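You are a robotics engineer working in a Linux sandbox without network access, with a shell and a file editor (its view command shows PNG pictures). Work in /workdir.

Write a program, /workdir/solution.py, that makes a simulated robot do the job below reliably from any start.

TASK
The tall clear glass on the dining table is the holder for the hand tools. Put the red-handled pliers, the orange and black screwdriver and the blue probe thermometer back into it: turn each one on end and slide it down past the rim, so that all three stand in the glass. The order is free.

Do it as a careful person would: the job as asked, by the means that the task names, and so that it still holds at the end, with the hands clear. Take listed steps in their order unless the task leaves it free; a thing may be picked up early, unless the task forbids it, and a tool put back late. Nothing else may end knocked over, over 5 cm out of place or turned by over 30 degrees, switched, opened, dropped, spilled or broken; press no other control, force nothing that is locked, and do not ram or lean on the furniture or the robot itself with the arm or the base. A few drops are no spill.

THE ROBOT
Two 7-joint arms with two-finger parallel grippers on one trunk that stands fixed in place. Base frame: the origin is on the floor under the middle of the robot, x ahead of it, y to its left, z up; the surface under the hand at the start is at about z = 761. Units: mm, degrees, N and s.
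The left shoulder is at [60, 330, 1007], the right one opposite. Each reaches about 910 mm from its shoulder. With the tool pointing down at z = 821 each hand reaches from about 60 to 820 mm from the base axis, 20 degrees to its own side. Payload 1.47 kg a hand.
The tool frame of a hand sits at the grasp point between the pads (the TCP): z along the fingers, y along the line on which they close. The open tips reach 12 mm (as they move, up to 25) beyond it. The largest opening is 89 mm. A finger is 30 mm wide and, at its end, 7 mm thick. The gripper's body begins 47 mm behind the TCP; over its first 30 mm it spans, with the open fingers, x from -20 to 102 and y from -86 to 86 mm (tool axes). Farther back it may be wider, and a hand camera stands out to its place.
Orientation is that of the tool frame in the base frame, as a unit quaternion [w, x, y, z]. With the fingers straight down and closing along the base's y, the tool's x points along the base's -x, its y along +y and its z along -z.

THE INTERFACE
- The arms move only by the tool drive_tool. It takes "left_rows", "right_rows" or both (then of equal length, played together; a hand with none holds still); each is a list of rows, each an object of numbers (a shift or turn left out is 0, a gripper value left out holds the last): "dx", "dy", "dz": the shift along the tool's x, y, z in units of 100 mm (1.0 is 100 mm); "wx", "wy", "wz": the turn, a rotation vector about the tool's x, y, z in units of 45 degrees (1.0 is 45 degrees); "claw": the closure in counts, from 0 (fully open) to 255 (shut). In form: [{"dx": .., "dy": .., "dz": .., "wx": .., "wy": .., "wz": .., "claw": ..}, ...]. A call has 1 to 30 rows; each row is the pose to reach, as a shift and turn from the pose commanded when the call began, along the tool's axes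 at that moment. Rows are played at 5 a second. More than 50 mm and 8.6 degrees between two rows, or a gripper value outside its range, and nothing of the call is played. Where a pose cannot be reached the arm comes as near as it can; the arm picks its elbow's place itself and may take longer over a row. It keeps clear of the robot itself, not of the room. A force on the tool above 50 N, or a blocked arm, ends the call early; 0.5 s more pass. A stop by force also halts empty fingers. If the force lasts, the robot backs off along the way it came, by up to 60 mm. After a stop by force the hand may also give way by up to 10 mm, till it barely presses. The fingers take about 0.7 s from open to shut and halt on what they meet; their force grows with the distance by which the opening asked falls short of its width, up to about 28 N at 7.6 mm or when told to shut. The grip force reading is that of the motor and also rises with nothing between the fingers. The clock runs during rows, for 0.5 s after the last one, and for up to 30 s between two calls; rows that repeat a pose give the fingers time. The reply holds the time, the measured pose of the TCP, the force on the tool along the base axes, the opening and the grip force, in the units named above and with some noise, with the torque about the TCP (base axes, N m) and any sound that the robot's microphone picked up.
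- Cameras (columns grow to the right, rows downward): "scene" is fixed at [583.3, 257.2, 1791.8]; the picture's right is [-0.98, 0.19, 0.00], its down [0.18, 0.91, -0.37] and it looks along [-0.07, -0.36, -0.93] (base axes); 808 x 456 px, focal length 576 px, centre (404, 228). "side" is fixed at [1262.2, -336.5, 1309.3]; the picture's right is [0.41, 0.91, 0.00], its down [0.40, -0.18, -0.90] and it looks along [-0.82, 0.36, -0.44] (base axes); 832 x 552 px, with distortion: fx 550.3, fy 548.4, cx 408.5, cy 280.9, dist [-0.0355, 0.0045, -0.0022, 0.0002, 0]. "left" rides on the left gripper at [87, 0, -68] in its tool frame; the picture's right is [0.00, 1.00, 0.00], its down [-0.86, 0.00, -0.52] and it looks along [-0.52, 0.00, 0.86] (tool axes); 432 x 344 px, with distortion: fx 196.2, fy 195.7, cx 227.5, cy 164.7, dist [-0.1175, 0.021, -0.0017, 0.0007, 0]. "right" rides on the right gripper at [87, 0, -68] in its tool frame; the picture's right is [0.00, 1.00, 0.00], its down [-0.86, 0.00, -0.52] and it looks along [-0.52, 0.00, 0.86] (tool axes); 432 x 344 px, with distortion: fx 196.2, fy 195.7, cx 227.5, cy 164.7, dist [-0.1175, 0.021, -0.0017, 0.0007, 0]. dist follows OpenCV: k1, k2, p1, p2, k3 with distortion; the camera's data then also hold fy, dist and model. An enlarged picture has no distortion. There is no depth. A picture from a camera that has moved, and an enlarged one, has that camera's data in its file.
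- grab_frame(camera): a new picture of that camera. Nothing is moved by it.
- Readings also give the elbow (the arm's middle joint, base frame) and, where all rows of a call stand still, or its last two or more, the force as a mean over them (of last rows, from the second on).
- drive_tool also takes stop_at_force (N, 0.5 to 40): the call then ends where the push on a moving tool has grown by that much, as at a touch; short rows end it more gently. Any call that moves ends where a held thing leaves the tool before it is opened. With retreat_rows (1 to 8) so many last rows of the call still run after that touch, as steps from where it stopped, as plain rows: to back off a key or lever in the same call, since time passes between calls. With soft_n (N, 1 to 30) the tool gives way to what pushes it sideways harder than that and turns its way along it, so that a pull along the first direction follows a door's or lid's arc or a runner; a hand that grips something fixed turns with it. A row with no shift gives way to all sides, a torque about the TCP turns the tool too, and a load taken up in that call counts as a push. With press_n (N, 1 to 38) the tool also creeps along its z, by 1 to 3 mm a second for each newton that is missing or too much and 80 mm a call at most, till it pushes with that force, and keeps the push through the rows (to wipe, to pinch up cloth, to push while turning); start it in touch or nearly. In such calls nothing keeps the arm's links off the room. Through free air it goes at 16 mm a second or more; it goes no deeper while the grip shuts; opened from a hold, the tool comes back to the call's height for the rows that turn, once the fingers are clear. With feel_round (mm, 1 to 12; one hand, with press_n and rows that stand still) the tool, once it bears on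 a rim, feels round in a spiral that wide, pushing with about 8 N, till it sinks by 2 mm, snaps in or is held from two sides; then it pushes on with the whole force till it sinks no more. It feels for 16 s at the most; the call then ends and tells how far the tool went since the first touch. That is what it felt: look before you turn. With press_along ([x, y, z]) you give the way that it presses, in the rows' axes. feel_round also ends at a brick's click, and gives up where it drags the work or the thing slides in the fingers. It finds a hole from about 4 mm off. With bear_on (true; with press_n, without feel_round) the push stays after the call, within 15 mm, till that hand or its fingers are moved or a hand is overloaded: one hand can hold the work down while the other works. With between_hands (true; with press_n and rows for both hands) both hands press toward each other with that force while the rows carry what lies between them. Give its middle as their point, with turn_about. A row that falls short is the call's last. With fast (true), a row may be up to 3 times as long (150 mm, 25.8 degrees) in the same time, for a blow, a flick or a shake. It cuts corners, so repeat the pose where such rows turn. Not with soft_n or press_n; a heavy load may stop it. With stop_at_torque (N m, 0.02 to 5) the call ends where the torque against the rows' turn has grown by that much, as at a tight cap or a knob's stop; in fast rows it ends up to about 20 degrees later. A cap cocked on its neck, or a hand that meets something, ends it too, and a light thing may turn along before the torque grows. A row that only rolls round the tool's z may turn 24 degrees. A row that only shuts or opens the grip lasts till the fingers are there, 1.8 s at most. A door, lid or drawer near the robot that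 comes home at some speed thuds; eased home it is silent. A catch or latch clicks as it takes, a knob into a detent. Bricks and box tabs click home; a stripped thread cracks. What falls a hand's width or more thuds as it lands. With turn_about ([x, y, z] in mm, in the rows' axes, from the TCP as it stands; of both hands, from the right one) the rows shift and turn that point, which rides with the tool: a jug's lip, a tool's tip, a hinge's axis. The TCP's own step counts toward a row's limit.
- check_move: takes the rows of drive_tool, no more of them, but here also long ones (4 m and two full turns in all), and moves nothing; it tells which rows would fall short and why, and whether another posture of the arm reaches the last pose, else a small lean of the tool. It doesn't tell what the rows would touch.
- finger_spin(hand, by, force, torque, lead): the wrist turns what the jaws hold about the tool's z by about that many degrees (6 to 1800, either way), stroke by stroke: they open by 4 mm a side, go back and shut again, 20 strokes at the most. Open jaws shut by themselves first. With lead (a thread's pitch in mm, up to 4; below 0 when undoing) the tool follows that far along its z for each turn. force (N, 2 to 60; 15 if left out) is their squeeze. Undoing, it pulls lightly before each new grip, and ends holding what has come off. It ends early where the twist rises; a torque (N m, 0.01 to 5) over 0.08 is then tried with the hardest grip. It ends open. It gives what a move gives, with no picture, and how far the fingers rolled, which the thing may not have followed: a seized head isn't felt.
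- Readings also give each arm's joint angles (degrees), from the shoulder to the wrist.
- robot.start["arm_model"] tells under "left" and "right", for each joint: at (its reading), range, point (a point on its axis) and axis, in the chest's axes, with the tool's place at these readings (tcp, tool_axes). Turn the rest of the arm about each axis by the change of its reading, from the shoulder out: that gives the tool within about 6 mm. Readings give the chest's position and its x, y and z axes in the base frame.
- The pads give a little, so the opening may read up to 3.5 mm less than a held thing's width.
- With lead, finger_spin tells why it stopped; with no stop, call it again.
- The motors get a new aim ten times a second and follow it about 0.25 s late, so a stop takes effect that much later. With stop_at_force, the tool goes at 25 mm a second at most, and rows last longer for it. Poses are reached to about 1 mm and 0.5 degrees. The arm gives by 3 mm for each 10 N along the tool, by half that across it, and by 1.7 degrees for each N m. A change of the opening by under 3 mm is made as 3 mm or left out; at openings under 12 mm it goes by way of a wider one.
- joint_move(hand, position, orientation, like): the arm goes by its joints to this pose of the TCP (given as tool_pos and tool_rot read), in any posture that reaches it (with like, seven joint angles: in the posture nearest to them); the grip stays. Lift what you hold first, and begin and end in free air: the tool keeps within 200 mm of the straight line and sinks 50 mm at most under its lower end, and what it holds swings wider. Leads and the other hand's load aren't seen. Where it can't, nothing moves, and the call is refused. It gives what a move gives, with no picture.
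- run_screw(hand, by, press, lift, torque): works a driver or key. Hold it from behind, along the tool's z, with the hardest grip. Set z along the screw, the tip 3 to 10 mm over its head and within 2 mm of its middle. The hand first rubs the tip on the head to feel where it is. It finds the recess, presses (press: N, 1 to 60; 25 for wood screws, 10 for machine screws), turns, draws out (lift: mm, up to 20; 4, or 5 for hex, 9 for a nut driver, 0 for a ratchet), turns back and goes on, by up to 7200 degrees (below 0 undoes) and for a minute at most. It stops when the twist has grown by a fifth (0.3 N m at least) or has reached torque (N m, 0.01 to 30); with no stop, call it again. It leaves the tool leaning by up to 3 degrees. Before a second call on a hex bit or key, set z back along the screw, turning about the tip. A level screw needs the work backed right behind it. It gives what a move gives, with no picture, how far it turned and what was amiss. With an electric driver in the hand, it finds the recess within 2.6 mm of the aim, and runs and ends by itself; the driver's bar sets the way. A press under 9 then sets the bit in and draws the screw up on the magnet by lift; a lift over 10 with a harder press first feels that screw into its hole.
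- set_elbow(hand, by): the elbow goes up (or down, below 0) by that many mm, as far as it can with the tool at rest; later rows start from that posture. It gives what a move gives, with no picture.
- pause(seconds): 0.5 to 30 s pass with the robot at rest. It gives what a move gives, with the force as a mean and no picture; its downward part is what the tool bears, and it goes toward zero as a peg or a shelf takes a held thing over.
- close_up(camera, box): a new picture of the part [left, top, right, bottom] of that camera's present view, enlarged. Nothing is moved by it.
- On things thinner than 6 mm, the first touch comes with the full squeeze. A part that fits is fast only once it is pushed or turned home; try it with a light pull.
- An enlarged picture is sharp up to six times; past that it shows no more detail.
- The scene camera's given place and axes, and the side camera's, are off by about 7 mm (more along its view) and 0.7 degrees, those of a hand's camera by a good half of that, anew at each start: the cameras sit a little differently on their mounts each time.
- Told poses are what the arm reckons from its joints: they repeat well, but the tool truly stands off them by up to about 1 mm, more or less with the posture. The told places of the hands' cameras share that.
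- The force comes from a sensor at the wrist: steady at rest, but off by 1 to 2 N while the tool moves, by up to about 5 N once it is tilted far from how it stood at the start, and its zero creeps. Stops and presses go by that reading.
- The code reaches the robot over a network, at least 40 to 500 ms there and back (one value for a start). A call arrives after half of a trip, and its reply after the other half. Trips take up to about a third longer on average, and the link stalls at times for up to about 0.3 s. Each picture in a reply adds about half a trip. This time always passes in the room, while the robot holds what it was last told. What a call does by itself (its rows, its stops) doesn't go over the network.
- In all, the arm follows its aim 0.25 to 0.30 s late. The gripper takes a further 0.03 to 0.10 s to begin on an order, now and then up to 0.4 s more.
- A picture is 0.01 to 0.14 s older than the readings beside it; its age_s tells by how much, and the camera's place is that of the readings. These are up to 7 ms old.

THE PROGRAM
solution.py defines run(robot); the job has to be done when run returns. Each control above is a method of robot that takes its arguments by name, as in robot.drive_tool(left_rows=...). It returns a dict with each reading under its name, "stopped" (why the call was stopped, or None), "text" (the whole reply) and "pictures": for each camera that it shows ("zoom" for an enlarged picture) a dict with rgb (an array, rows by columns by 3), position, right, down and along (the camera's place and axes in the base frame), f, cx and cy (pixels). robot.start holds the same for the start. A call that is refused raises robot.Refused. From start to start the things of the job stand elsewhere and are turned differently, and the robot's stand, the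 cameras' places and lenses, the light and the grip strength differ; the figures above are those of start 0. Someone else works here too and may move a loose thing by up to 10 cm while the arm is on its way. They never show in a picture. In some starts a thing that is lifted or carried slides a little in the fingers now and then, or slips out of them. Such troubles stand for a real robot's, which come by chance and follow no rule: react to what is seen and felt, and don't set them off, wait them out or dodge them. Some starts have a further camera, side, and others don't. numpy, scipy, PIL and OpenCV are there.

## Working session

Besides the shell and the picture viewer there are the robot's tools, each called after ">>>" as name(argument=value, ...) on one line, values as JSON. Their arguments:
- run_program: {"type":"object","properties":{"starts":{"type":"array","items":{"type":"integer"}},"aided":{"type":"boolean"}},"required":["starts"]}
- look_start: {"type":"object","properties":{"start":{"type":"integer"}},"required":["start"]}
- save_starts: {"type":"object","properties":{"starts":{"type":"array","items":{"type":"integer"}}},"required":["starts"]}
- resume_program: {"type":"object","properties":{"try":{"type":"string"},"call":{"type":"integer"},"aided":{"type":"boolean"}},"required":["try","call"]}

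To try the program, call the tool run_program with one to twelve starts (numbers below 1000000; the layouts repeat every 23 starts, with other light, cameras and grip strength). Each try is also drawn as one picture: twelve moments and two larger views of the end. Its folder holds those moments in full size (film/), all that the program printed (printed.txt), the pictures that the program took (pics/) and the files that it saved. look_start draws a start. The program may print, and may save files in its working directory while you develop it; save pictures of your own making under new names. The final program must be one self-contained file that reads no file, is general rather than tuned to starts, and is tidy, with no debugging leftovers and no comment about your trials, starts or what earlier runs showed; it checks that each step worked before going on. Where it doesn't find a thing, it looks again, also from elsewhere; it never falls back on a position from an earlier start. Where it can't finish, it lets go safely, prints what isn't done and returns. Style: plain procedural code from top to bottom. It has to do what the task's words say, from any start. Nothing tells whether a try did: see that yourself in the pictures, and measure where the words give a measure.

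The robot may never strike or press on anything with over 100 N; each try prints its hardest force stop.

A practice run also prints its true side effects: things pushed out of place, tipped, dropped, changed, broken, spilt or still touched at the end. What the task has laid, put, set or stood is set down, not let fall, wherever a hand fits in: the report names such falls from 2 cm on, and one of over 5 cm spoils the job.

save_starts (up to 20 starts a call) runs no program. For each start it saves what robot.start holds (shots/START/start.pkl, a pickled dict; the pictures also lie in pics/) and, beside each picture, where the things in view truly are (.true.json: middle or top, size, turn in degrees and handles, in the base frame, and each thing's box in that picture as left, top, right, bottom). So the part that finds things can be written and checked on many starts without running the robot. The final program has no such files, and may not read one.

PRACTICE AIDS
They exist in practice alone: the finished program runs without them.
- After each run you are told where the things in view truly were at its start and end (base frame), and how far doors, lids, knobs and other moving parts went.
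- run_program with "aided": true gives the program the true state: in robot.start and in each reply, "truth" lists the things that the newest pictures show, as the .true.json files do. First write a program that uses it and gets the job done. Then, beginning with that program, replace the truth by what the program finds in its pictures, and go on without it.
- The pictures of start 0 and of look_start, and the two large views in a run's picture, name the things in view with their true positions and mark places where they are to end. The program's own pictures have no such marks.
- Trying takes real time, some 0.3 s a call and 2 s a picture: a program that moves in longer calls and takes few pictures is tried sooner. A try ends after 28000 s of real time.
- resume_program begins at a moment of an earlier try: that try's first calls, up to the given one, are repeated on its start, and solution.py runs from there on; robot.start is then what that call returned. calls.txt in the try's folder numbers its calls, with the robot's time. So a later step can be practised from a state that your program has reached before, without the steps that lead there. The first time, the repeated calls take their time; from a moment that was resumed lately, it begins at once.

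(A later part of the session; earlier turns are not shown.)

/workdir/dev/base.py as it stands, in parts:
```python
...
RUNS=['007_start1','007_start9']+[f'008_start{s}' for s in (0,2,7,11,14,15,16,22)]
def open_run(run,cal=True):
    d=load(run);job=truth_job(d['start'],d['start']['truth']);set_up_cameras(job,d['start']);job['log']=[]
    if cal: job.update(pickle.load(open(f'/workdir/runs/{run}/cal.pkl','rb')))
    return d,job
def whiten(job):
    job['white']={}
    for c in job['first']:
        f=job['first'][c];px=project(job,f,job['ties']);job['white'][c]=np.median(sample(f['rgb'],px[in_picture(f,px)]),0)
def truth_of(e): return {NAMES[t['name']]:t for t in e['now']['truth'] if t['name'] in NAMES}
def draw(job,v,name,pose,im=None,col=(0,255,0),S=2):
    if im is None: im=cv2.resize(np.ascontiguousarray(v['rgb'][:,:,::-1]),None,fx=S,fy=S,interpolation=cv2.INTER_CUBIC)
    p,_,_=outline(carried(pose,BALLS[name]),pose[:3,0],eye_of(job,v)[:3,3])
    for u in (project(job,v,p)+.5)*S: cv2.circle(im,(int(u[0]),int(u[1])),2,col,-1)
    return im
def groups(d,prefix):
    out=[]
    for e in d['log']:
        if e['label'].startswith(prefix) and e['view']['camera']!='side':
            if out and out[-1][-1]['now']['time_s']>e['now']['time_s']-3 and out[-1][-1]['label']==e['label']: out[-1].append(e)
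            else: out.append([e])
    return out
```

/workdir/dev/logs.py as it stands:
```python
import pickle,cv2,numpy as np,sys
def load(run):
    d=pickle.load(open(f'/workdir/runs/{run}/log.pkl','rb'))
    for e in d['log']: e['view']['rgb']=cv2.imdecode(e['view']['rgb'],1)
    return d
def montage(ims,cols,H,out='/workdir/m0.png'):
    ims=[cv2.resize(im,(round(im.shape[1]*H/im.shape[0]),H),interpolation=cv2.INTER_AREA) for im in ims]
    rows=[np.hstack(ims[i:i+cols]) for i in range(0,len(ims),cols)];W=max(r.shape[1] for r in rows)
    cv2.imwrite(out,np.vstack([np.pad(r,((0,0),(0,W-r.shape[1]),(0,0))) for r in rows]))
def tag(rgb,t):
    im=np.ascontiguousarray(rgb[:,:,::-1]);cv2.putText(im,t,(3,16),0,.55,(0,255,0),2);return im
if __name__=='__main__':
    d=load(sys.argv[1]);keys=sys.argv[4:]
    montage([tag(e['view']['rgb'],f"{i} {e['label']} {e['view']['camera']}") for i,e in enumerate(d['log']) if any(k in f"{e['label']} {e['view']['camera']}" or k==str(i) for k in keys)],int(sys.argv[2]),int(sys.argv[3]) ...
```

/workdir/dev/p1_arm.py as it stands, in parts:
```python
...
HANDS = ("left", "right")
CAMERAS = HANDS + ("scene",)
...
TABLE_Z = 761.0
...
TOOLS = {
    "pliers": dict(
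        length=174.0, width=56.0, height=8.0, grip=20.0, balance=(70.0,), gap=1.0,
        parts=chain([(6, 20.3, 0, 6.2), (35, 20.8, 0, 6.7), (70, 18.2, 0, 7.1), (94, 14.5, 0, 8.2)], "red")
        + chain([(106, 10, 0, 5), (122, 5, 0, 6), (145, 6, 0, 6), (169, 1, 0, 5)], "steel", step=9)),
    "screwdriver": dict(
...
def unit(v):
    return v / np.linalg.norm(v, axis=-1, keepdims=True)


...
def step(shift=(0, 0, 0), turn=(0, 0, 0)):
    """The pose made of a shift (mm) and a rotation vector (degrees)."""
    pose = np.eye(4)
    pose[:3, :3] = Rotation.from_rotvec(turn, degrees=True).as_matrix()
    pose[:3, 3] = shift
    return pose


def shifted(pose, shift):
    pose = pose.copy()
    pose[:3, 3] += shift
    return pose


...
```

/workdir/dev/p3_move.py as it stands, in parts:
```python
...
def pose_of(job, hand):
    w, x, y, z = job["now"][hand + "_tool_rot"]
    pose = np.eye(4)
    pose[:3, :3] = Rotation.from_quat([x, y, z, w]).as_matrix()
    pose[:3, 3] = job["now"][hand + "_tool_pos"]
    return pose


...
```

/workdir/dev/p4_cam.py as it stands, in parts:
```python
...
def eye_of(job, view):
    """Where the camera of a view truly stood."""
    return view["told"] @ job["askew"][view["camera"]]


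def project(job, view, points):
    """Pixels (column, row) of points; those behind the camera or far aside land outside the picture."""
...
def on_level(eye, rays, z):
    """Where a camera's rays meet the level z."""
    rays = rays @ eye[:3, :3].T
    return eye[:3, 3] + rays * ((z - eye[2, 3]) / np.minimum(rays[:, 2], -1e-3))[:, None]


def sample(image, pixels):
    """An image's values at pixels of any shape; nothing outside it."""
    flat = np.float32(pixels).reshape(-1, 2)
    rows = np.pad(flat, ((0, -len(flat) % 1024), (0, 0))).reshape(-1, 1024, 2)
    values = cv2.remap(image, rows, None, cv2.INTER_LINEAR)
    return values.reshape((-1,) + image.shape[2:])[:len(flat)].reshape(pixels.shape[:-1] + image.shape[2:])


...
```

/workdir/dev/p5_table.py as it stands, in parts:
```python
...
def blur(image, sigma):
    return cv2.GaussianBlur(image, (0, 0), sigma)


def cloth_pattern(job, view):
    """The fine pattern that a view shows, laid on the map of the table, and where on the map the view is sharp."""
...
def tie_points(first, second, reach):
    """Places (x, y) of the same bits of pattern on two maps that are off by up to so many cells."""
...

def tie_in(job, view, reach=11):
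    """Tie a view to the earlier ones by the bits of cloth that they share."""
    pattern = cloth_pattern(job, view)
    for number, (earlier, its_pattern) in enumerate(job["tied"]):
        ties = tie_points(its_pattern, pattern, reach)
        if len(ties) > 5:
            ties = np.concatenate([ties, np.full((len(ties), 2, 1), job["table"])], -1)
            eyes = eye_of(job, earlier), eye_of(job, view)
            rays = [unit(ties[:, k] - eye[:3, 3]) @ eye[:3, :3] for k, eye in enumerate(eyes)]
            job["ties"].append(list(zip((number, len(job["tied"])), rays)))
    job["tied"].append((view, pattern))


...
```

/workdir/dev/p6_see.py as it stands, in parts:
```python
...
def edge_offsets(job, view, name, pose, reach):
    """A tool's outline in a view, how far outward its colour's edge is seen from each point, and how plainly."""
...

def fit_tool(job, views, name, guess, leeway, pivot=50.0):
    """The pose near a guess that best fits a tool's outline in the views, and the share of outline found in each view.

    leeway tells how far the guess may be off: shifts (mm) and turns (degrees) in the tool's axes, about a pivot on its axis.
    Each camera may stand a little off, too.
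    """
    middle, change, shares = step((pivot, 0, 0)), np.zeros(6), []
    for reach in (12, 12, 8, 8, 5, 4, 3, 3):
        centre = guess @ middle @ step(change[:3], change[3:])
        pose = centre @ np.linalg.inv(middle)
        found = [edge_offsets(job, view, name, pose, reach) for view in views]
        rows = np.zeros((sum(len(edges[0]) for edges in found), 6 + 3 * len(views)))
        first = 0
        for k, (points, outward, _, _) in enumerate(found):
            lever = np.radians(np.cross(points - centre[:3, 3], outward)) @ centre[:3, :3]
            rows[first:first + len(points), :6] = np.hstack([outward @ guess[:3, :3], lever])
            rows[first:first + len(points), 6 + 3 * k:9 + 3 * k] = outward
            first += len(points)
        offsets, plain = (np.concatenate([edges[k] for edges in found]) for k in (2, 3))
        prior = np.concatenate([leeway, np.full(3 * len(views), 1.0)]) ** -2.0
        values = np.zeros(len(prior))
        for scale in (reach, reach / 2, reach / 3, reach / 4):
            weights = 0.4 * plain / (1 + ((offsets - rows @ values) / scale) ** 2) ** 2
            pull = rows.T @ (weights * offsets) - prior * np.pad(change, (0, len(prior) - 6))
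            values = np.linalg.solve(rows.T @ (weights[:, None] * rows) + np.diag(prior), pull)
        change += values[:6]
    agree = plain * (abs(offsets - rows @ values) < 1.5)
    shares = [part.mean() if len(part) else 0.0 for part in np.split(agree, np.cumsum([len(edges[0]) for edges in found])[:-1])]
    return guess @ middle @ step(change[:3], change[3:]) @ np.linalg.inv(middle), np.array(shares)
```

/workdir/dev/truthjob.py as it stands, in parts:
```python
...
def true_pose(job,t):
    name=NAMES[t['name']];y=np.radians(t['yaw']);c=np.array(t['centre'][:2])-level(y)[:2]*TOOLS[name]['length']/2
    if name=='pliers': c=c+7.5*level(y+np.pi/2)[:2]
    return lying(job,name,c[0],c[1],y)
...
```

```bash
cd /workdir/dev && python3 - <<'E'
s=open('/workdir/dev/p5_table.py').read()
a=s.index('def tie_in')
s=s[:a]+'''def tied_rays(job, views):
    """For each pair of views that share bits of the cloth, the views' numbers and their rays to these bits."""
    patterns, pairs = [cloth_pattern(job, view) for view in views], []
    for pair in itertools.combinations(range(len(views)), 2):
        ties = tie_points(patterns[pair[0]], patterns[pair[1]], 11)
        if len(ties) > 5:
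            ties = np.concatenate([ties, np.full((len(ties), 2, 1), job["table"])], -1)
            eyes = [eye_of(job, views[number]) for number in pair]
            pairs.append([(pair[k], unit(ties[:, k] - eye[:3, 3]) @ eye[:3, :3]) for k, eye in enumerate(eyes)])
    return pairs


def adjust_cameras(job, views):
    """Find how each camera sits on its mount, and the table's height, so that all views show the cloth alike.

    Returns the points of the cloth on which they agree.
    """
    pairs = tied_rays(job, views)
    if not pairs:
        return np.zeros((0, 3))

    def settle(values):
        job["table"] = TABLE_Z + 5 * values[-1]
        moves = values[:-1].reshape(-1, 2, 3)
        for camera, (shift, turn) in zip(CAMERAS, moves):
            size = 0.5 if camera in HANDS else 1.0
            job["askew"][camera] = step(size * shift * (5, 5, 12), size * turn * 0.6)
        eyes = [eye_of(job, view) @ step(0.5 * shift, 0.06 * turn) for view, (shift, turn) in zip(views, moves[len(CAMERAS):])]
        return np.concatenate([[on_level(eyes[number], rays, job["table"]) for number, rays in pair] for pair in pairs], 1)

    def misfit(values, scale):
        gaps = np.diff(settle(values), axis=0)[0, ::2, :2]
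        size = (gaps ** 2).sum(1, keepdims=True) + 1e-9
        return np.concatenate([(scale * gaps * np.sqrt(np.log1p(size / scale ** 2) / size)).ravel(), values])

    values = np.zeros(6 * (len(CAMERAS) + len(views)) + 1)
    for scale in (6.0, 1.0):
        values = optimize.least_squares(misfit, values, args=(scale,), ftol=1e-3).x
    ends = settle(values)
    job["dbg"] = values, np.linalg.norm(ends[0] - ends[1], axis=1)  # DBG
    return ends.mean(0)[np.linalg.norm(ends[0] - ends[1], axis=1) < 1.2]
'''
open('/workdir/dev/p5_table.py','w').write(s)
E
sed -i '1i import itertools\n' p1_arm.py
cat > t_cal.py <<'E'
from base import *
for run in RUNS:
    d,job=open_run(run,False)
    views=[job['first'][c] for c in CAMERAS]+[e['view'] for e in d['log'] if e['label']=='survey' and e['view']['camera']!='scene']
    t=time.time();pts=adjust_cameras(job,views)
    v,g=job['dbg'];print(run,len(g),len(pts),'med %.2f'%np.median(g),'z %.1f'%job['table'],'%.1fs'%(time.time()-t))
    pickle.dump(dict(askew=job['askew'],table=job['table'],ties=pts),open(f'/workdir/runs/{run}/cal.pkl','wb'))
E
python3 t_cal.py
cat > t_hand.py <<'E'
from base import *
ims=[]
for run in RUNS:
    d,job=open_run(run);whiten(job)
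    for g in groups(d,'staged')+groups(d,'above'):
        name=g[0]['label'].split()[1];held=g[0]['held'];job['now'].update(g[-1]['now'])
        G=pose_of(job,held['hand'])@held['in_hand'];tr=truth_of(g[-1]).get(name)
        if not tr: continue
        views=[e['view'] for e in g];out=[]
        own=[v for v in views if v['camera']==held['hand']]
        for vs in (own,views):
            P,sh=fit_tool(job,vs,name,G,(10,1.5,5,2,15,2),TOOLS[name]['grip']);D=np.linalg.inv(G)@P
            c=P[:3,3]+P[:3,0]*TOOLS[name]['length']/2
            e=(c-tr['centre'])@P[:3,:3]
            if name=='pliers': e[1]=abs(e[1])-7.5
            out.append(f"err{e} t{np.degrees(np.arccos(-P[2,2])):.0f} tip{(D@[TOOLS[name]['length'],0,0,1])[:3]-[TOOLS[name]['length'],0,0]} {np.int32(sh*100)}")
        print(run[4:],g[0]['label'][:11],'tilt',tr['tilt'],' | '.join(out))
        if run==sys.argv[1] and 'above' in g[0]['label']: ims+=[draw(job,v,name,P) for v in views]
montage(ims,3,600)
E
python3 t_hand.py 007_start1
```

```text
007_start1 3119 2755 med 0.45 z 761.7 3.8s
007_start9 3371 3099 med 0.33 z 760.7 3.2s
008_start0 3342 2939 med 0.50 z 761.7 3.1s
008_start2 2474 2089 med 0.55 z 760.7 2.9s
008_start7 3501 3172 med 0.44 z 760.8 3.0s
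008_start11 2338 2093 med 0.47 z 761.4 2.3s
008_start14 2861 2492 med 0.47 z 760.6 3.4s
008_start15 2541 2307 med 0.38 z 761.6 3.0s
008_start16 3349 3084 med 0.39 z 760.6 3.9s
008_start22 3621 3364 med 0.37 z 760.9 3.4s
start1 staged plie tilt 89 err[ 0.  -0.1 -1.1] t90 tip[-0.5  0.5 -0.2] [94] | err[-0.1 -0.5 -1. ] t89 tip[-0.6  0.7 -1. ] [94 68 75]
start1 staged scre tilt 91 err[-0.5  0.8  3. ] t92 tip[-0.7 -0.9  7.8] [61] | err[-0.6  0.4  2.9] t94 tip[-1.1 -1.8 11. ] [45 60 39]
start1 staged ther tilt 97 err[-0.3  2.4  0.1] t97 tip[ 1.1  1.7 26.7] [71] | err[ 0.6  2.3 -3.2] t96 tip[ 2.6  1.3 22.2] [76 70 71]
start1 above plier tilt 89 err[ 0.2 -0.7 -1.3] t90 tip[-0.6  1.3 -0.5] [91] | err[ 0.3 -0.7 -1.5] t89 tip[-0.5  0.9 -1.7] [92 57 75]
start1 above screw tilt 91 err[-0.5  0.6  4.3] t94 tip[ 0.2 -2.6 10.6] [64] | err[-0.6  0.4  3.4] t95 tip[-0.1 -2.6 11.7] [47 61 35]
start1 above therm tilt 96 err[0.1 1.2 0.2] t96 tip[ 2.3  2.  24. ] [78] | err[ 0.   1.1 -2.3] t96 tip[ 2.4  1.9 22.1] [76 74 54]
start9 staged plie tilt 89 err[-0.6  1.8  0.1] t90 tip[-0.2  2.9  2.5] [88] | err[0.9 1.3 0.9] t89 tip[1.3 3.6 2.1] [68 91 76]
start9 staged scre tilt 90 err[-0.4 -1.   3.4] t91 tip[0.4 0.6 5.9] [54] | err[ 0.2 -0.7  4.6] t93 tip[ 0.7  1.3 10.1] [43 54 54]
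start9 staged ther tilt 90 err[ 2.2 -1.4  2.7] t90 tip[2.3 0.4 4.3] [78] | err[ 0.7 -1.7  1.4] t90 tip[ 0.8 -0.5  4.1] [70 60 45]
start9 above plier tilt 89 err[-0.9  1.5  0.1] t90 tip[-1.4  2.9  2.1] [88] | err[0.7 1.3 1.3] t89 tip[0.3 3.2 2.4] [59 90 59]
start9 above screw tilt 90 err[-0.5 -1.6  3.2] t91 tip[0.2 1.7 4.1] [57] | err[ 0.3 -1.5  5. ] t93 tip[ 0.6  1.6 10.1] [46 54 63]
start9 above therm tilt 90 err[ 3.3 -1.   3.7] t90 tip[3.3 1.5 3.2] [78] | err[ 1.2 -1.8  2.3] t91 tip[ 1.1 -0.7  3.6] [64 61 37]
start0 staged plie tilt 1 err[-250.   115.3  218.1] t90 tip[ 0.  0. -0.] [0] | err[-250.   115.3  218.1] t90 tip[ 0.  0. -0.] [0 0 0]
start0 staged scre tilt 90 err[-2.5 -0.1  0.9] t89 tip[-1.9  4.3 -0.3] [60] | err[0.7 0.  3.6] t93 tip[1.  4.9 9.8] [46 50 55]
start0 staged ther tilt 90 err[-1.1  1.   7.6] t92 tip[ 2.1  0.8 10.9] [61] | err[ 0.2  0.2 -0.3] t90 tip[ 3.6 -1.  -1.6] [61 75 66]
start0 above plier tilt 1 err[-253.5  115.4  295.9] t90 tip[-0.6  0.  -0.6] [1] | err[-264.8  114.   286.8] t88 tip[-2.6 -0.4 -4.6] [6 0 0]
start0 above screw tilt 90 err[-3.   0.5  1.2] t89 tip[-1.4  4.2  1.4] [58] | err[0.6 0.4 2.8] t93 tip[1.9 4.  9.6] [46 57 56]
start0 above therm tilt 90 err[-1.   0.6  7.4] t92 tip[2.1 0.9 9.7] [64] | err[ 0.8  0.7 -0.1] t90 tip[ 4.1  0.6 -0.9] [50 73 43]
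start2 staged plie tilt 89 err[-1.7  0.7  0.3] t90 tip[0.4 1.4 0.1] [93] | err[-0.4  0.8  0.9] t89 tip[ 1.8  1.6 -0.3] [95 60 80]
start2 staged scre tilt 90 err[-0.3 -0.3  8. ] t96 tip[-1.1  1.6 21. ] [53] | err[-1.5  0.3  4.3] t94 tip[-1.2  3.  12.1] [57 41 50]
start2 staged ther tilt 0 err[-271.4 -169.   -55. ] t90 tip[ 0. -0.  0.] [0] | err[-271.4 -169.   -55. ] t90 tip[ 0. -0.  0.] [0 0 0]
start2 above plier tilt 89 err[-1.3 -0.2  0.7] t90 tip[-0.   1.2  0.7] [94] | err[0.3 0.2 1.3] t89 tip[1.6 0.9 0.6] [94 57 68]
start2 above screw tilt 90 err[ 0.5 -0.7  8.4] t97 tip[-1.7  1.4 21.7] [53] | err[-0.3 -0.2  5.2] t94 tip[-1.4  2.6 14.2] [52 56 61]
start2 above therm tilt 0 err[-271.5 -168.4   26.5] t90 tip[ 0. -0.  0.] [0] | err[-271.5 -168.4   26.5] t90 tip[ 0. -0.  0.] [0 0 0]
start7 staged plie tilt 89 err[-0.9  1.5 -1.1] t90 tip[-0.7 -1.3 -0.3] [93] | err[-0.7  1.5 -0.5] t90 tip[-0.5 -1.2  0.2] [69 95 61]
start7 staged scre tilt 90 err[ 0.3 -0.9  4.6] t94 tip[ 0.5 -1.3 12.9] [65] | err[ 0.2 -1.1  4.7] t94 tip[ 0.5 -2.1 12. ] [40 67 40]
start7 staged ther tilt 90 err[ 3.8 -1.1  2.2] t89 tip[ 3.9 -1.5 -0.8] [84] | err[-0.1 -1.3  3.7] t92 tip[-0.2 -1.9  7. ] [46 82 68]
start7 above plier tilt 89 err[-0.5  0.9 -0.6] t90 tip[-0.7 -0.8 -0.3] [92] | err[0.1 0.9 0.1] t90 tip[-0.1 -0.7  0.3] [59 93 67]
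start7 above screw tilt 90 err[-0.2 -0.7  4.4] t95 tip[-0.2 -0.8 13.2] [65] | err[ 0.4 -0.6  4.9] t95 tip[ 0.4 -0.5 13.4] [50 59 43]
start7 above therm tilt 90 err[ 3.7 -1.1  2.4] t89 tip[ 3.1 -2.3 -1. ] [85] | err[ 0.8 -1.2  1.4] t90 tip[ 0.2 -2.2  0.2] [61 84 49]
start11 staged plie tilt 97 err[-1.5 -0.3 -0.1] t99 tip[-1.6  2.4 22.5] [77] | err[-0.3 -0.3  0.3] t98 tip[-0.3  2.2 21.7] [83 73 92]
start11 staged scre tilt 90 err[-0.3  1.1  3.3] t92 tip[-1.1  0.5  6.9] [50] | err[-0.3  1.   3.6] t92 tip[-1.1  0.2  8. ] [51 42 45]
start11 above plier tilt 98 err[-2.4 -1.7  0.3] t98 tip[-1.5  2.8 19.4] [68] | err[-0.3 -0.8  0.9] t98 tip[ 0.4  1.2 20.5] [43 76 93]
start11 above screw tilt 90 err[-0.6  0.4  4.3] t93 tip[-1.2  1.6  7.9] [49] | err[-0.6 -0.   4.2] t93 tip[-1.3  0.1  8.8] [53 57 54]
start14 staged plie tilt 89 err[ 1.4  0.8 -2.1] t90 tip[ 1.3 -1.   0.8] [83] | err[ 1.8  1.1 -1.7] t89 tip[ 1.7 -1.3 -0.3] [73 81 70]
start14 staged scre tilt 90 err[-0.9 -0.4  5.8] t92 tip[-1.6 -1.5  8.8] [58] | err[ 1.5 -0.5  2.5] t92 tip[ 0.8 -0.8  6.3] [43 58 49]
start14 staged ther tilt 90 err[ 1.4 -0.7  4.8] t92 tip[0.2 0.1 9.4] [62] | err[ 0.8 -1.6 -0.9] t90 tip[-0.2 -1.4  0.4] [76 62 52]
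start14 above plier tilt 89 err[ 0.9 -0.1 -2. ] t90 tip[ 0.4 -1.   0.3] [84] | err[ 1.6  0.3 -1.2] t89 tip[ 1.1 -1.5  0. ] [57 81 55]
start14 above screw tilt 90 err[-1.2 -0.5  4.5] t91 tip[-1.3 -0.4  8. ] [58] | err[ 0.9 -0.7  2.4] t93 tip[ 0.7 -0.6  8.8] [43 59 51]
start14 above therm tilt 90 err[1.4 0.1 4.8] t92 tip[ 0.3 -0.6  8.5] [64] | err[ 0.8 -0.6 -0.6] t90 tip[-0.1 -1.8  0.2] [74 62 37]
start15 staged plie tilt 98 err[ 0.1 -0.6 -3.7] t94 tip[2.3 1.6 9.8] [98] | err[ 1.9 -0.2 -1.2] t98 tip[ 3.3  0.6 18.9] [93 57 61]
start15 staged scre tilt 90 err[ 0.1 -0.2  4.4] t93 tip[-1.1  0.8 11.4] [50] | err[ 0.2 -0.6  2.2] t93 tip[-0.8 -0.8  8.7] [57 42 57]
start15 staged ther tilt 92 err[0.1 0.8 3.6] t93 tip[-0.7  1.3 12.6] [75] | err[ 0.   0.7 -1.4] t92 tip[-0.5  0.8  5.4] [77 76 26]
start15 above plier tilt 98 err[ 0.7 -0.4 -3. ] t94 tip[ 2.7  1.5 10.3] [97] | err[ 2.  -0.4 -0.9] t98 tip[ 3.1  1.2 19.4] [91 55 45]
start15 above screw tilt 90 err[-0.7  0.   5.1] t93 tip[-1.   0.8 11.4] [46] | err[ 1.2 -0.1  2.7] t93 tip[ 1.  -0.2  9.2] [40 48 59]
start15 above therm tilt 92 err[0.8 0.7 2.6] t92 tip[-0.3  0.6 10.3] [78] | err[ 1.1  0.9 -1.4] t92 tip[0.1 0.6 6.2] [75 73 28]
start16 staged plie tilt 1 err[-253.5   91.   453.2] t90 tip[ 0. -0.  0.] [0] | err[-253.5   91.   453.2] t90 tip[ 0. -0.  0.] [0 0 0]
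start16 staged scre tilt 90 err[-1.  -1.   1.2] t91 tip[-0.3 -2.4  3.5] [53] | err[-0.4 -1.1  5.2] t94 tip[-0.3 -2.4 12.5] [49 53 28]
start16 staged ther tilt 90 err[-0.2 -0.2  3. ] t91 tip[-1.5  0.   7.6] [70] | err[-0.1 -0.5  3.1] t92 tip[-1.5 -0.5  8. ] [52 69 60]
start16 above plier tilt 1 err[-247.8   91.4  537. ] t90 tip[ 0. -0. -0.] [0] | err[-156.9   92.9  582.9] t100 tip[-3.2  0.3 26.9] [1 0 0]
start16 above screw tilt 91 err[ 0.2 -0.8  2.8] t93 tip[-0.4 -3.3  8.5] [52] | err[ 0.6 -0.6  6.6] t95 tip[-0.9 -2.3 16.6] [46 52 47]
start16 above therm tilt 90 err[-0.2 -0.1  3.3] t91 tip[-0.8 -0.2  6.6] [69] | err[-0.5 -0.6  1.4] t90 tip[-1.  -0.8  2.6] [66 67 36]
start22 staged plie tilt 89 err[-4.1  0.8 -1.5] t89 tip[-2.6  1.8  0. ] [92] | err[-2.1  0.9 -0.2] t88 tip[-0.6  1.6  0.1] [97 75 51]
start22 staged scre tilt 90 err[-2.1  2.4  2.5] t91 tip[0.2 0.6 2.4] [46] | err[-1.2  2.2  5. ] t93 tip[0.7 0.3 9. ] [46 51 50]
start22 staged ther tilt 90 err[-1.6  1.9  2.2] t90 tip[-2.3  2.4  0.3] [67] | err[-0.7  1.9  0.1] t90 tip[-1.5  2.3 -2.2] [68 83 69]
start22 above plier tilt 89 err[-4.4  0.6 -0.8] t90 tip[-2.4  1.9 -0.6] [92] | err[-1.9  0.5  0.7] t90 tip[0.1 1.7 0.4] [97 71 75]
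start22 above screw tilt 90 err[-1.5  2.1  2.9] t91 tip[1.5 2.  4.6] [48] | err[-1.2  2.   4.4] t93 tip[1.6 1.6 8.7] [48 57 44]
start22 above therm tilt 90 err[-1.6  1.6  1. ] t89 tip[-1.7  0.9 -0.4] [71] | err[-0.7  1.5  0.3] t90 tip[-0.8  1.  -0.4] [73 73 51]
```

View /workdir/m0.png

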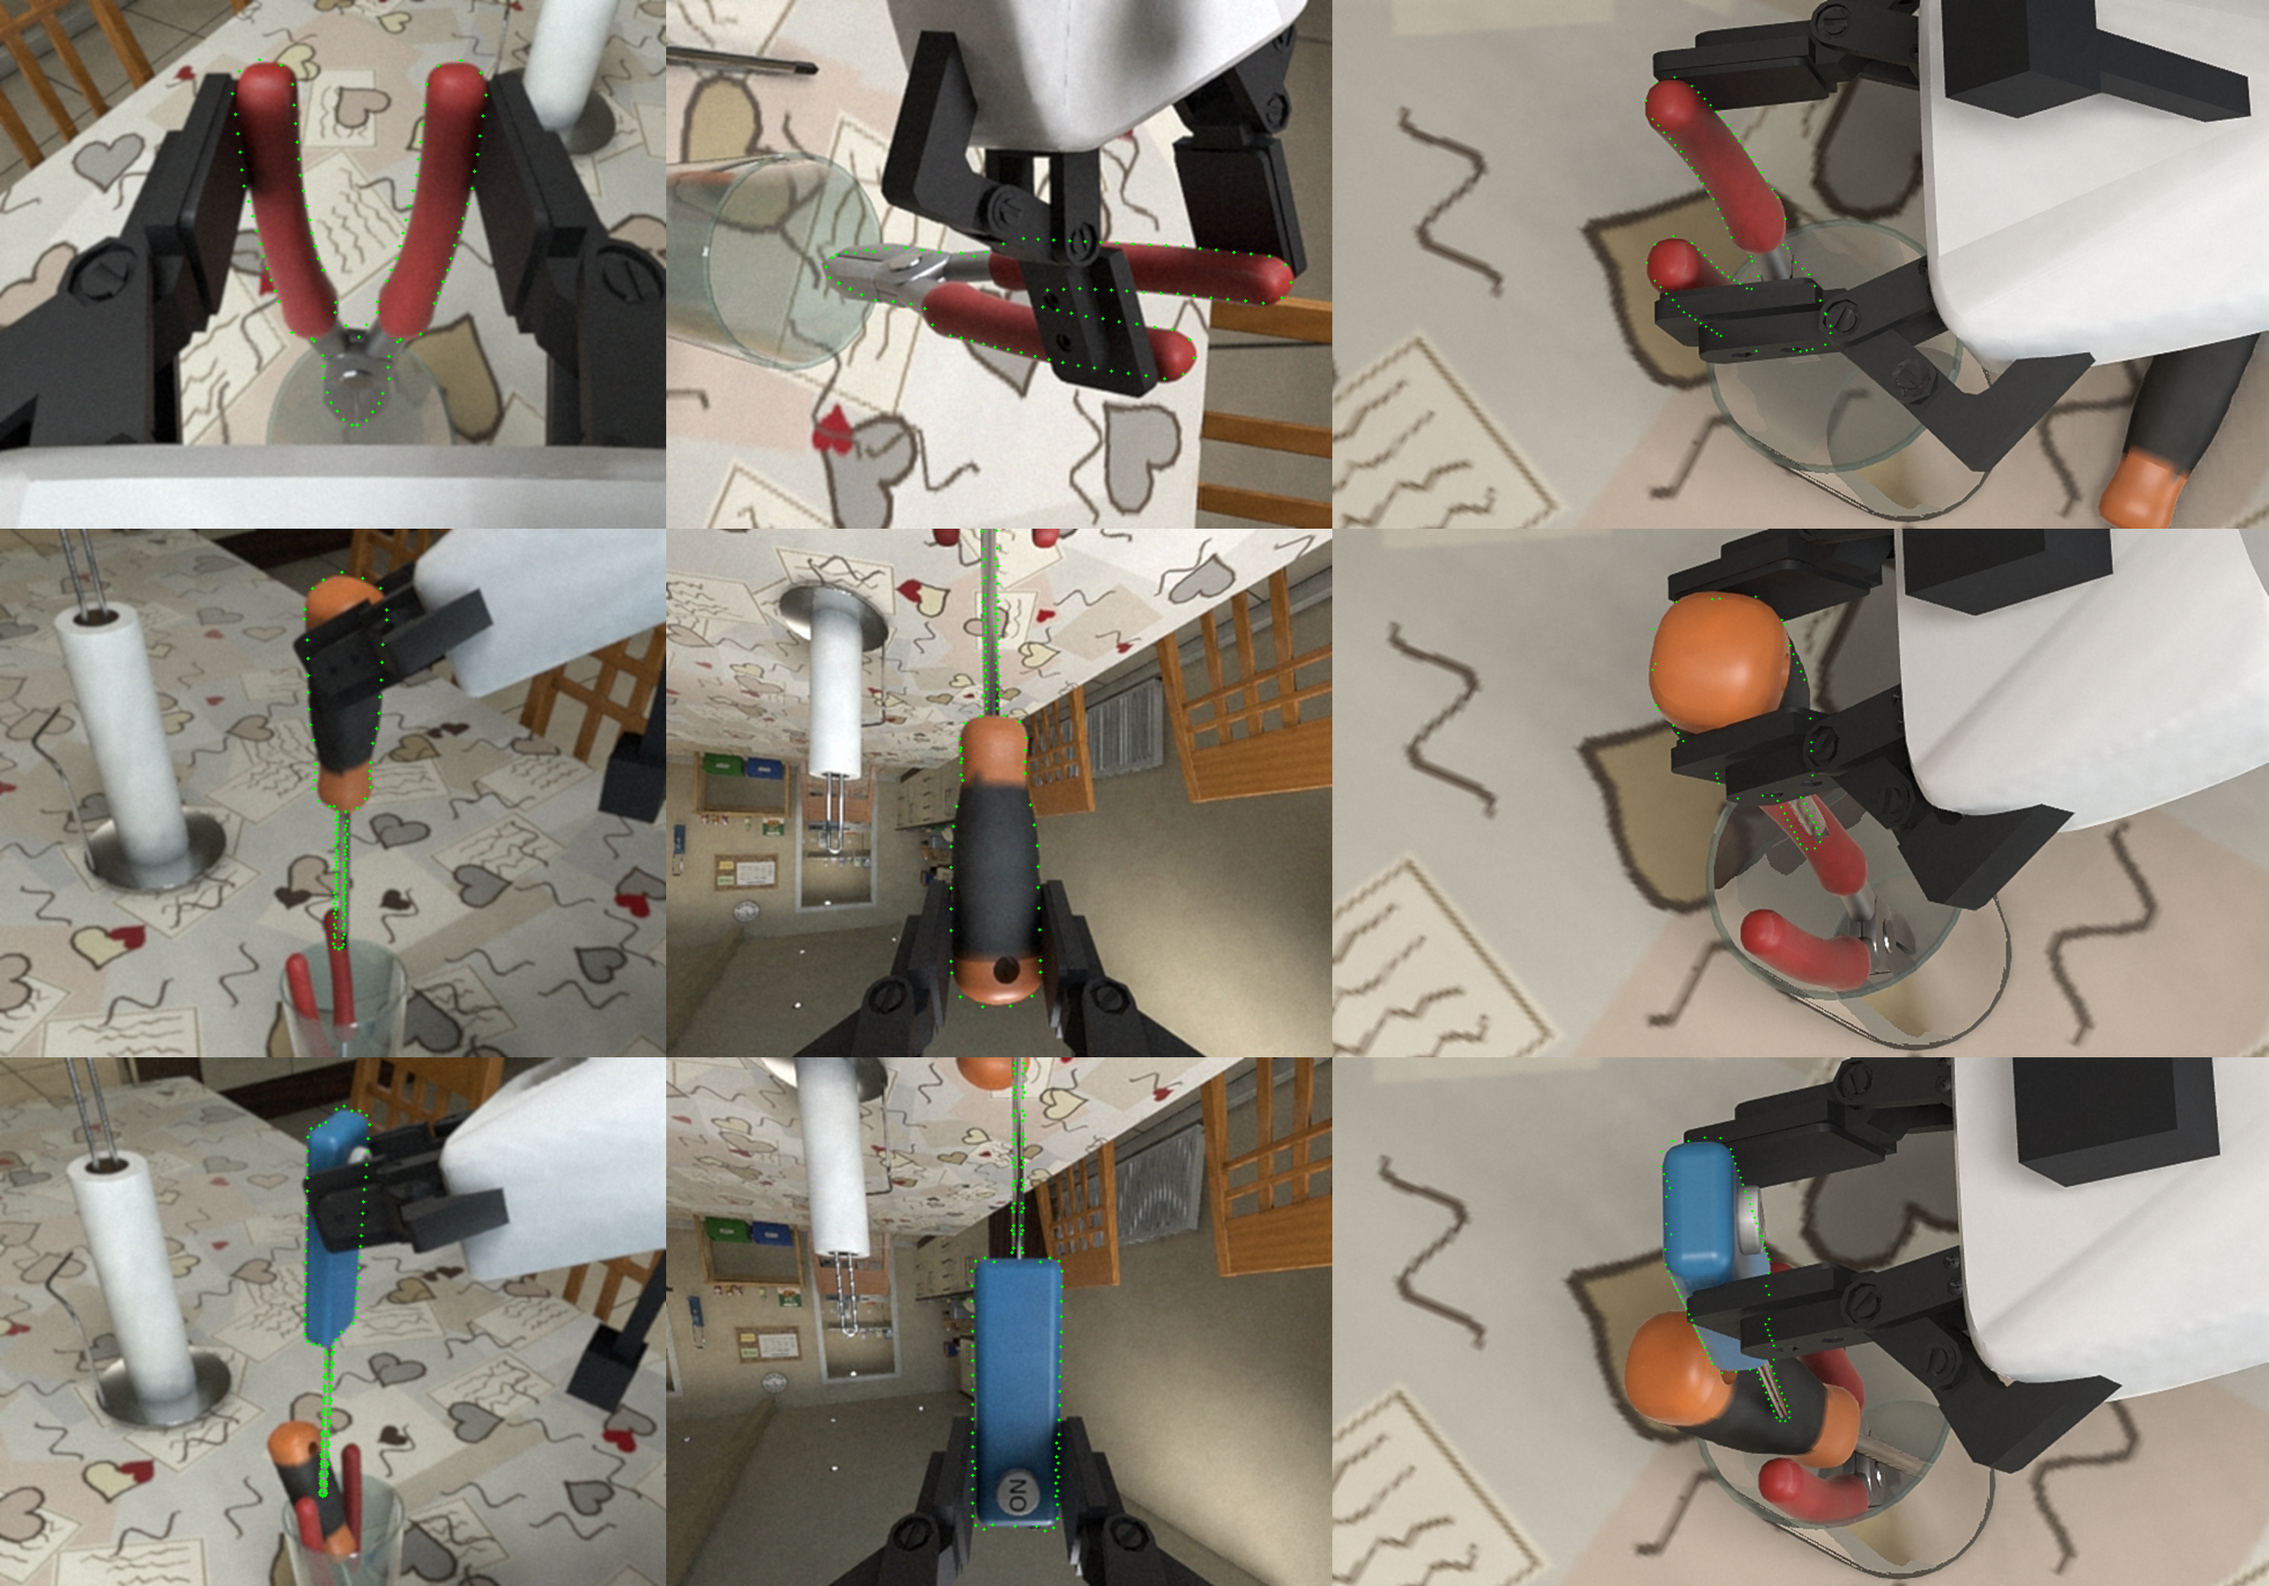

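```bash
cd /workdir/dev && python3 - <<'E'
s=open('/workdir/dev/p6_see.py').read()
a=s.index('def fit_tool')
s=s[:a]+'''def fit_tool(job, views, name, guess, leeway, pivot=50.0):
    """The pose near a guess that best fits a tool's outline in the views, and the share of outline found in each view.

    leeway tells how far the guess may be off: shifts (mm) and turns (degrees) in the tool's axes, about a pivot on its axis.
    Besides, each view may show the tool a little shifted or swollen.
    """
    prior = np.concatenate([leeway] + [(1.2, 1.2, 1.2, 0.5)] * len(views)) ** -2.0
    values = np.zeros(len(prior))
    for reach in (12, 12, 8, 8, 5, 4, 3, 3, 0):
        centre = guess @ step((pivot, 0, 0)) @ step(values[:3], values[3:6])
        pose = centre @ step((-pivot, 0, 0))
        if not reach:
            break
        rows, offsets, plain = [], [], []
        for k, view in zip(range(6, len(values), 4), views):
            points, outward, offset, edge = edge_offsets(job, view, name, shifted(pose, values[k:k + 3]), reach)
            block = np.zeros((len(points), len(values)))
            block[:, :3] = outward @ guess[:3, :3]
            block[:, 3:6] = np.radians(np.cross(points - centre[:3, 3], outward)) @ centre[:3, :3]
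            block[:, k:k + 3], block[:, k + 3] = outward, 1
            rows.append(block), offsets.append(offset - values[k + 3]), plain.append(edge)
        table, wanted, change = np.vstack(rows), np.concatenate(offsets), np.zeros(len(values))
        for scale in (reach, reach / 2, reach / 3, reach / 4):
            weights = 0.4 * np.concatenate(plain) / (1 + ((wanted - table @ change) / max(scale, 1.2)) ** 2) ** 2
            change = np.linalg.solve(table.T @ (weights[:, None] * table) + np.diag(prior),
                                     table.T @ (weights * wanted) - prior * values)
        values += change
    return pose, np.array([(edge * (abs(offset) < 1.5)).sum() / max(len(edge), 1) for offset, edge in zip(offsets, plain)])
'''
open('/workdir/dev/p6_see.py','w').write(s)
E
cat > t_droop.py <<'E'
from base import *
R={n:[] for n in TOOLS}
for run in RUNS:
    d,job=open_run(run);whiten(job);job['table']=761
    for g in groups(d,'hover'):
        name=g[0]['label'].split()[1]
        if name not in truth_of(g[0]): continue
        T=true_pose(job,truth_of(g[0])[name]);views=[e['view'] for e in g]
        P,sh=fit_tool(job,views,name,T,(30,30,5,10,10,20));D=np.linalg.inv(T)@P
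        if (sh>.35).sum()>1: R[name].append([*((D@[50,0,0,1])[:3]-[50,0,0]),*Rotation.from_matrix(D[:3,:3]).as_rotvec(degrees=True)])
for n in R: print(n,len(R[n]),np.median(R[n],0),np.std(R[n],0))
E
python3 t_droop.py; python3 t_hand.py 007_start1 | grep above | cut -c1-40,70-
```

```text
pliers 10 [ 1.5  0.5 -0.5  1.   1.3 -0.1] [1.2 0.8 0.4 2.1 0.3 0.3]
screwdriver 15 [-0.2  0.1  2.2 -3.2 -3.1  0.4] [0.9 1.1 1.2 3.5 0.7 0.6]
thermometer 12 [-0.6 -0.4  0.6  1.4 -0.2  0. ] [1.4 0.8 1.  4.8 0.8 0.3]
start1 above plier tilt 89 err[ 0.  -0.4] [93] | err[-0.1 -0.5 -1.9] t89 tip[-0.9  0.8 -2.5] [93 57 73]
start1 above screw tilt 91 err[-0.5  0.5] [64] | err[-0.4  0.3  3.3] t95 tip[ 0.1 -3.  11.4] [47 64 35]
start1 above therm tilt 96 err[-0.2  0.8] [80] | err[ 0.1  0.9 -2.5] t96 tip[ 2.6  1.1 21.4] [77 81 54]
start9 above plier tilt 89 err[-1.2  1.5] [91] | err[0.2 1.1 0.6] t89 tip[-0.2  3.5  1.5] [59 91 75]
start9 above screw tilt 90 err[-0.5 -1.557] | err[ 0.3 -1.2  5.2] t93 tip[ 0.6  2.5 10.4] [50 57 60]
start9 above therm tilt 90 err[ 2.8 -1.184] | err[ 0.7 -0.9  1.6] t91 tip[0.7 1.2 2. ] [65 83 44]
start0 above plier tilt 1 err[-253.5  11 -0.6] [1] | err[-263.3  111.9  288.7] t88 tip[-2.2 -1.  -3.9] [6 1 0]
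start0 above screw tilt 90 err[-2.9  0.6] [58] | err[-0.1  0.8  3. ] t93 tip[ 1.2  4.9 10.1] [46 61 54]
start0 above therm tilt 90 err[-1.1  0.563] | err[ 0.2  0.4 -0.2] t90 tip[ 3.6  0.3 -1.4] [76 75 47]
start2 above plier tilt 89 err[-1.6 -0.2] [93] | err[-0.1  0.4  0.8] t89 tip[ 1.1  0.6 -0.2] [93 60 71]
start2 above screw tilt 90 err[ 0.8 -0.6] [53] | err[-0.3 -0.4  5.1] t94 tip[-1.5  2.3 13.8] [52 56 60]
start2 above therm tilt 0 err[-271.5 -160.] [0] | err[-271.5 -168.4   26.5] t90 tip[ 0. -0.  0.] [0 0 0]
start7 above plier tilt 89 err[-0.9  0.7] [93] | err[-0.2  0.7 -0.2] t90 tip[-0.4 -0.3 -0.4] [59 93 74]
start7 above screw tilt 90 err[-0.4 -0.7] [65] | err[ 0.3 -0.5  4.8] t95 tip[ 0.4 -0.4 13. ] [61 62 42]
start7 above therm tilt 90 err[ 3.1 -1. ] [85] | err[ 0.4 -1.   1. ] t90 tip[-0.1 -1.9 -0.6] [65 84 46]
start11 above plier tilt 98 err[-3.1 -1.3] [88] | err[-0.9 -0.8  0.5] t98 tip[-0.1  1.3 20.1] [70 87 96]
start11 above screw tilt 90 err[-0.5  0.7] [49] | err[-0.6  0.   4.2] t93 tip[-1.3  0.1  8.7] [50 59 49]
start14 above plier tilt 89 err[ 0.4  0. ] [94] | err[ 0.9  0.1 -1.9] t89 tip[ 0.3 -1.3 -1.2] [59 93 58]
start14 above screw tilt 90 err[-1.2 -0.7] [58] | err[ 0.2 -0.6  2.4] t93 tip[ 0.  -0.1  8.8] [49 59 58]
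start14 above therm tilt 90 err[1.3 0.1 [64] | err[ 1.  -0.4 -0.6] t90 tip[ 0.2 -1.2 -0.1] [74 66 40]
start15 above plier tilt 98 err[ 0.9 -0. ] [100] | err[ 2.2 -0.4 -1. ] t98 tip[ 3.3  1.1 19.4] [95 58 56]
start15 above screw tilt 90 err[-0.9 -0.6] [53] | err[ 0.6 -0.4  2.5] t93 tip[ 0.4 -1.3  8.9] [47 59 60]
start15 above therm tilt 92 err[0.3 0.6 [79] | err[ 1.   0.7 -1.6] t92 tip[-0.   0.2  5.6] [85 71 29]
start16 above plier tilt 1 err[-247.8   -0.] [0] | err[-157.6   92.9  582.6] t100 tip[-3.2  0.3 26.6] [1 0 0]
start16 above screw tilt 91 err[ 0.2 -0.9] [52] | err[ 0.2 -0.7  5.6] t95 tip[-1.  -2.6 14.2] [62 52 43]
start16 above therm tilt 90 err[-0.1 -0.7] [69] | err[-0.6 -0.5  1.1] t90 tip[-1.1 -0.6  2.1] [64 69 33]
start22 above plier tilt 89 err[-4.7  0.2] [97] | err[-2.4  0.5  0.4] t89 tip[-0.4  1.7 -0. ] [97 71 75]
start22 above screw tilt 90 err[-1.6  1.[47] | err[-1.1  1.7  4.4] t93 tip[1.7 1.1 8.8] [48 58 43]
start22 above therm tilt 90 err[-1.6  1.4] [69] | err[-0.8  1.4 -0.1] t90 tip[-1.   0.7 -1.1] [70 76 52]
```

```bash
cd /workdir/dev && cat > t_tint.py <<'E'
from base import *
import matplotlib
ims=[]
for run in RUNS:
    d,job=open_run(run);whiten(job);o=[]
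    vs=[e['view'] for e in d['log'] if e['label']=='survey']
    for k,v in enumerate(vs):
        L=np.log(blur(np.float32(v['rgb']/job['white'][v['camera']]),1)+.02)
        X=np.array([[*job['glass'],z] for z in np.linspace(785,870,12)]);c=np.median(sample(L,project(job,v,X)),0)
        o.append('%.2f %.2f'%(c[1]-c[0],c[1]-c[2]))
        if k in(0,3) and len(ims)<20: ims.append(np.uint8(np.clip(np.dstack([L[...,1]-L[...,2],L[...,1]-L[...,0],0*L[...,0]])*800+[100,60,0],0,255)))
    print(run,' | '.join(o))
montage(ims,5,344)
E
sed -i '/import matplotlib/d' t_tint.py; python3 t_tint.py
```

```text
007_start1 0.13 -0.02 | 0.11 0.04 | 0.11 -0.02 | 0.08 0.08 | 0.02 0.02
007_start9 0.12 -0.01 | 0.12 0.04 | 0.12 -0.02 | 0.12 0.04 | 0.00 0.02
008_start0 0.06 -0.01 | 0.08 0.02 | 0.09 0.02 | 0.09 0.03 | 0.06 -0.00
008_start2 0.10 -0.01 | 0.07 0.01 | 0.12 -0.02 | 0.07 0.03 | 0.01 0.02
008_start7 0.13 -0.03 | 0.10 0.01 | 0.12 -0.02 | 0.08 0.01 | 0.04 0.03
008_start11 0.16 -0.03 | 0.11 0.02 | 0.15 -0.01 | 0.07 -0.05 | 0.06 0.02
008_start14 0.12 -0.02 | 0.08 0.04 | 0.13 -0.03 | 0.05 0.05 | 0.01 0.02
008_start15 0.14 0.01 | 0.09 0.04 | 0.12 -0.00 | 0.10 0.05 | 0.06 -0.07
008_start16 0.12 -0.00 | 0.13 0.01 | 0.13 -0.01 | 0.13 0.06 | 0.05 0.00
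008_start22 0.17 -0.05 | 0.10 0.01 | 0.18 -0.06 | 0.10 0.03 | 0.02 0.03
```

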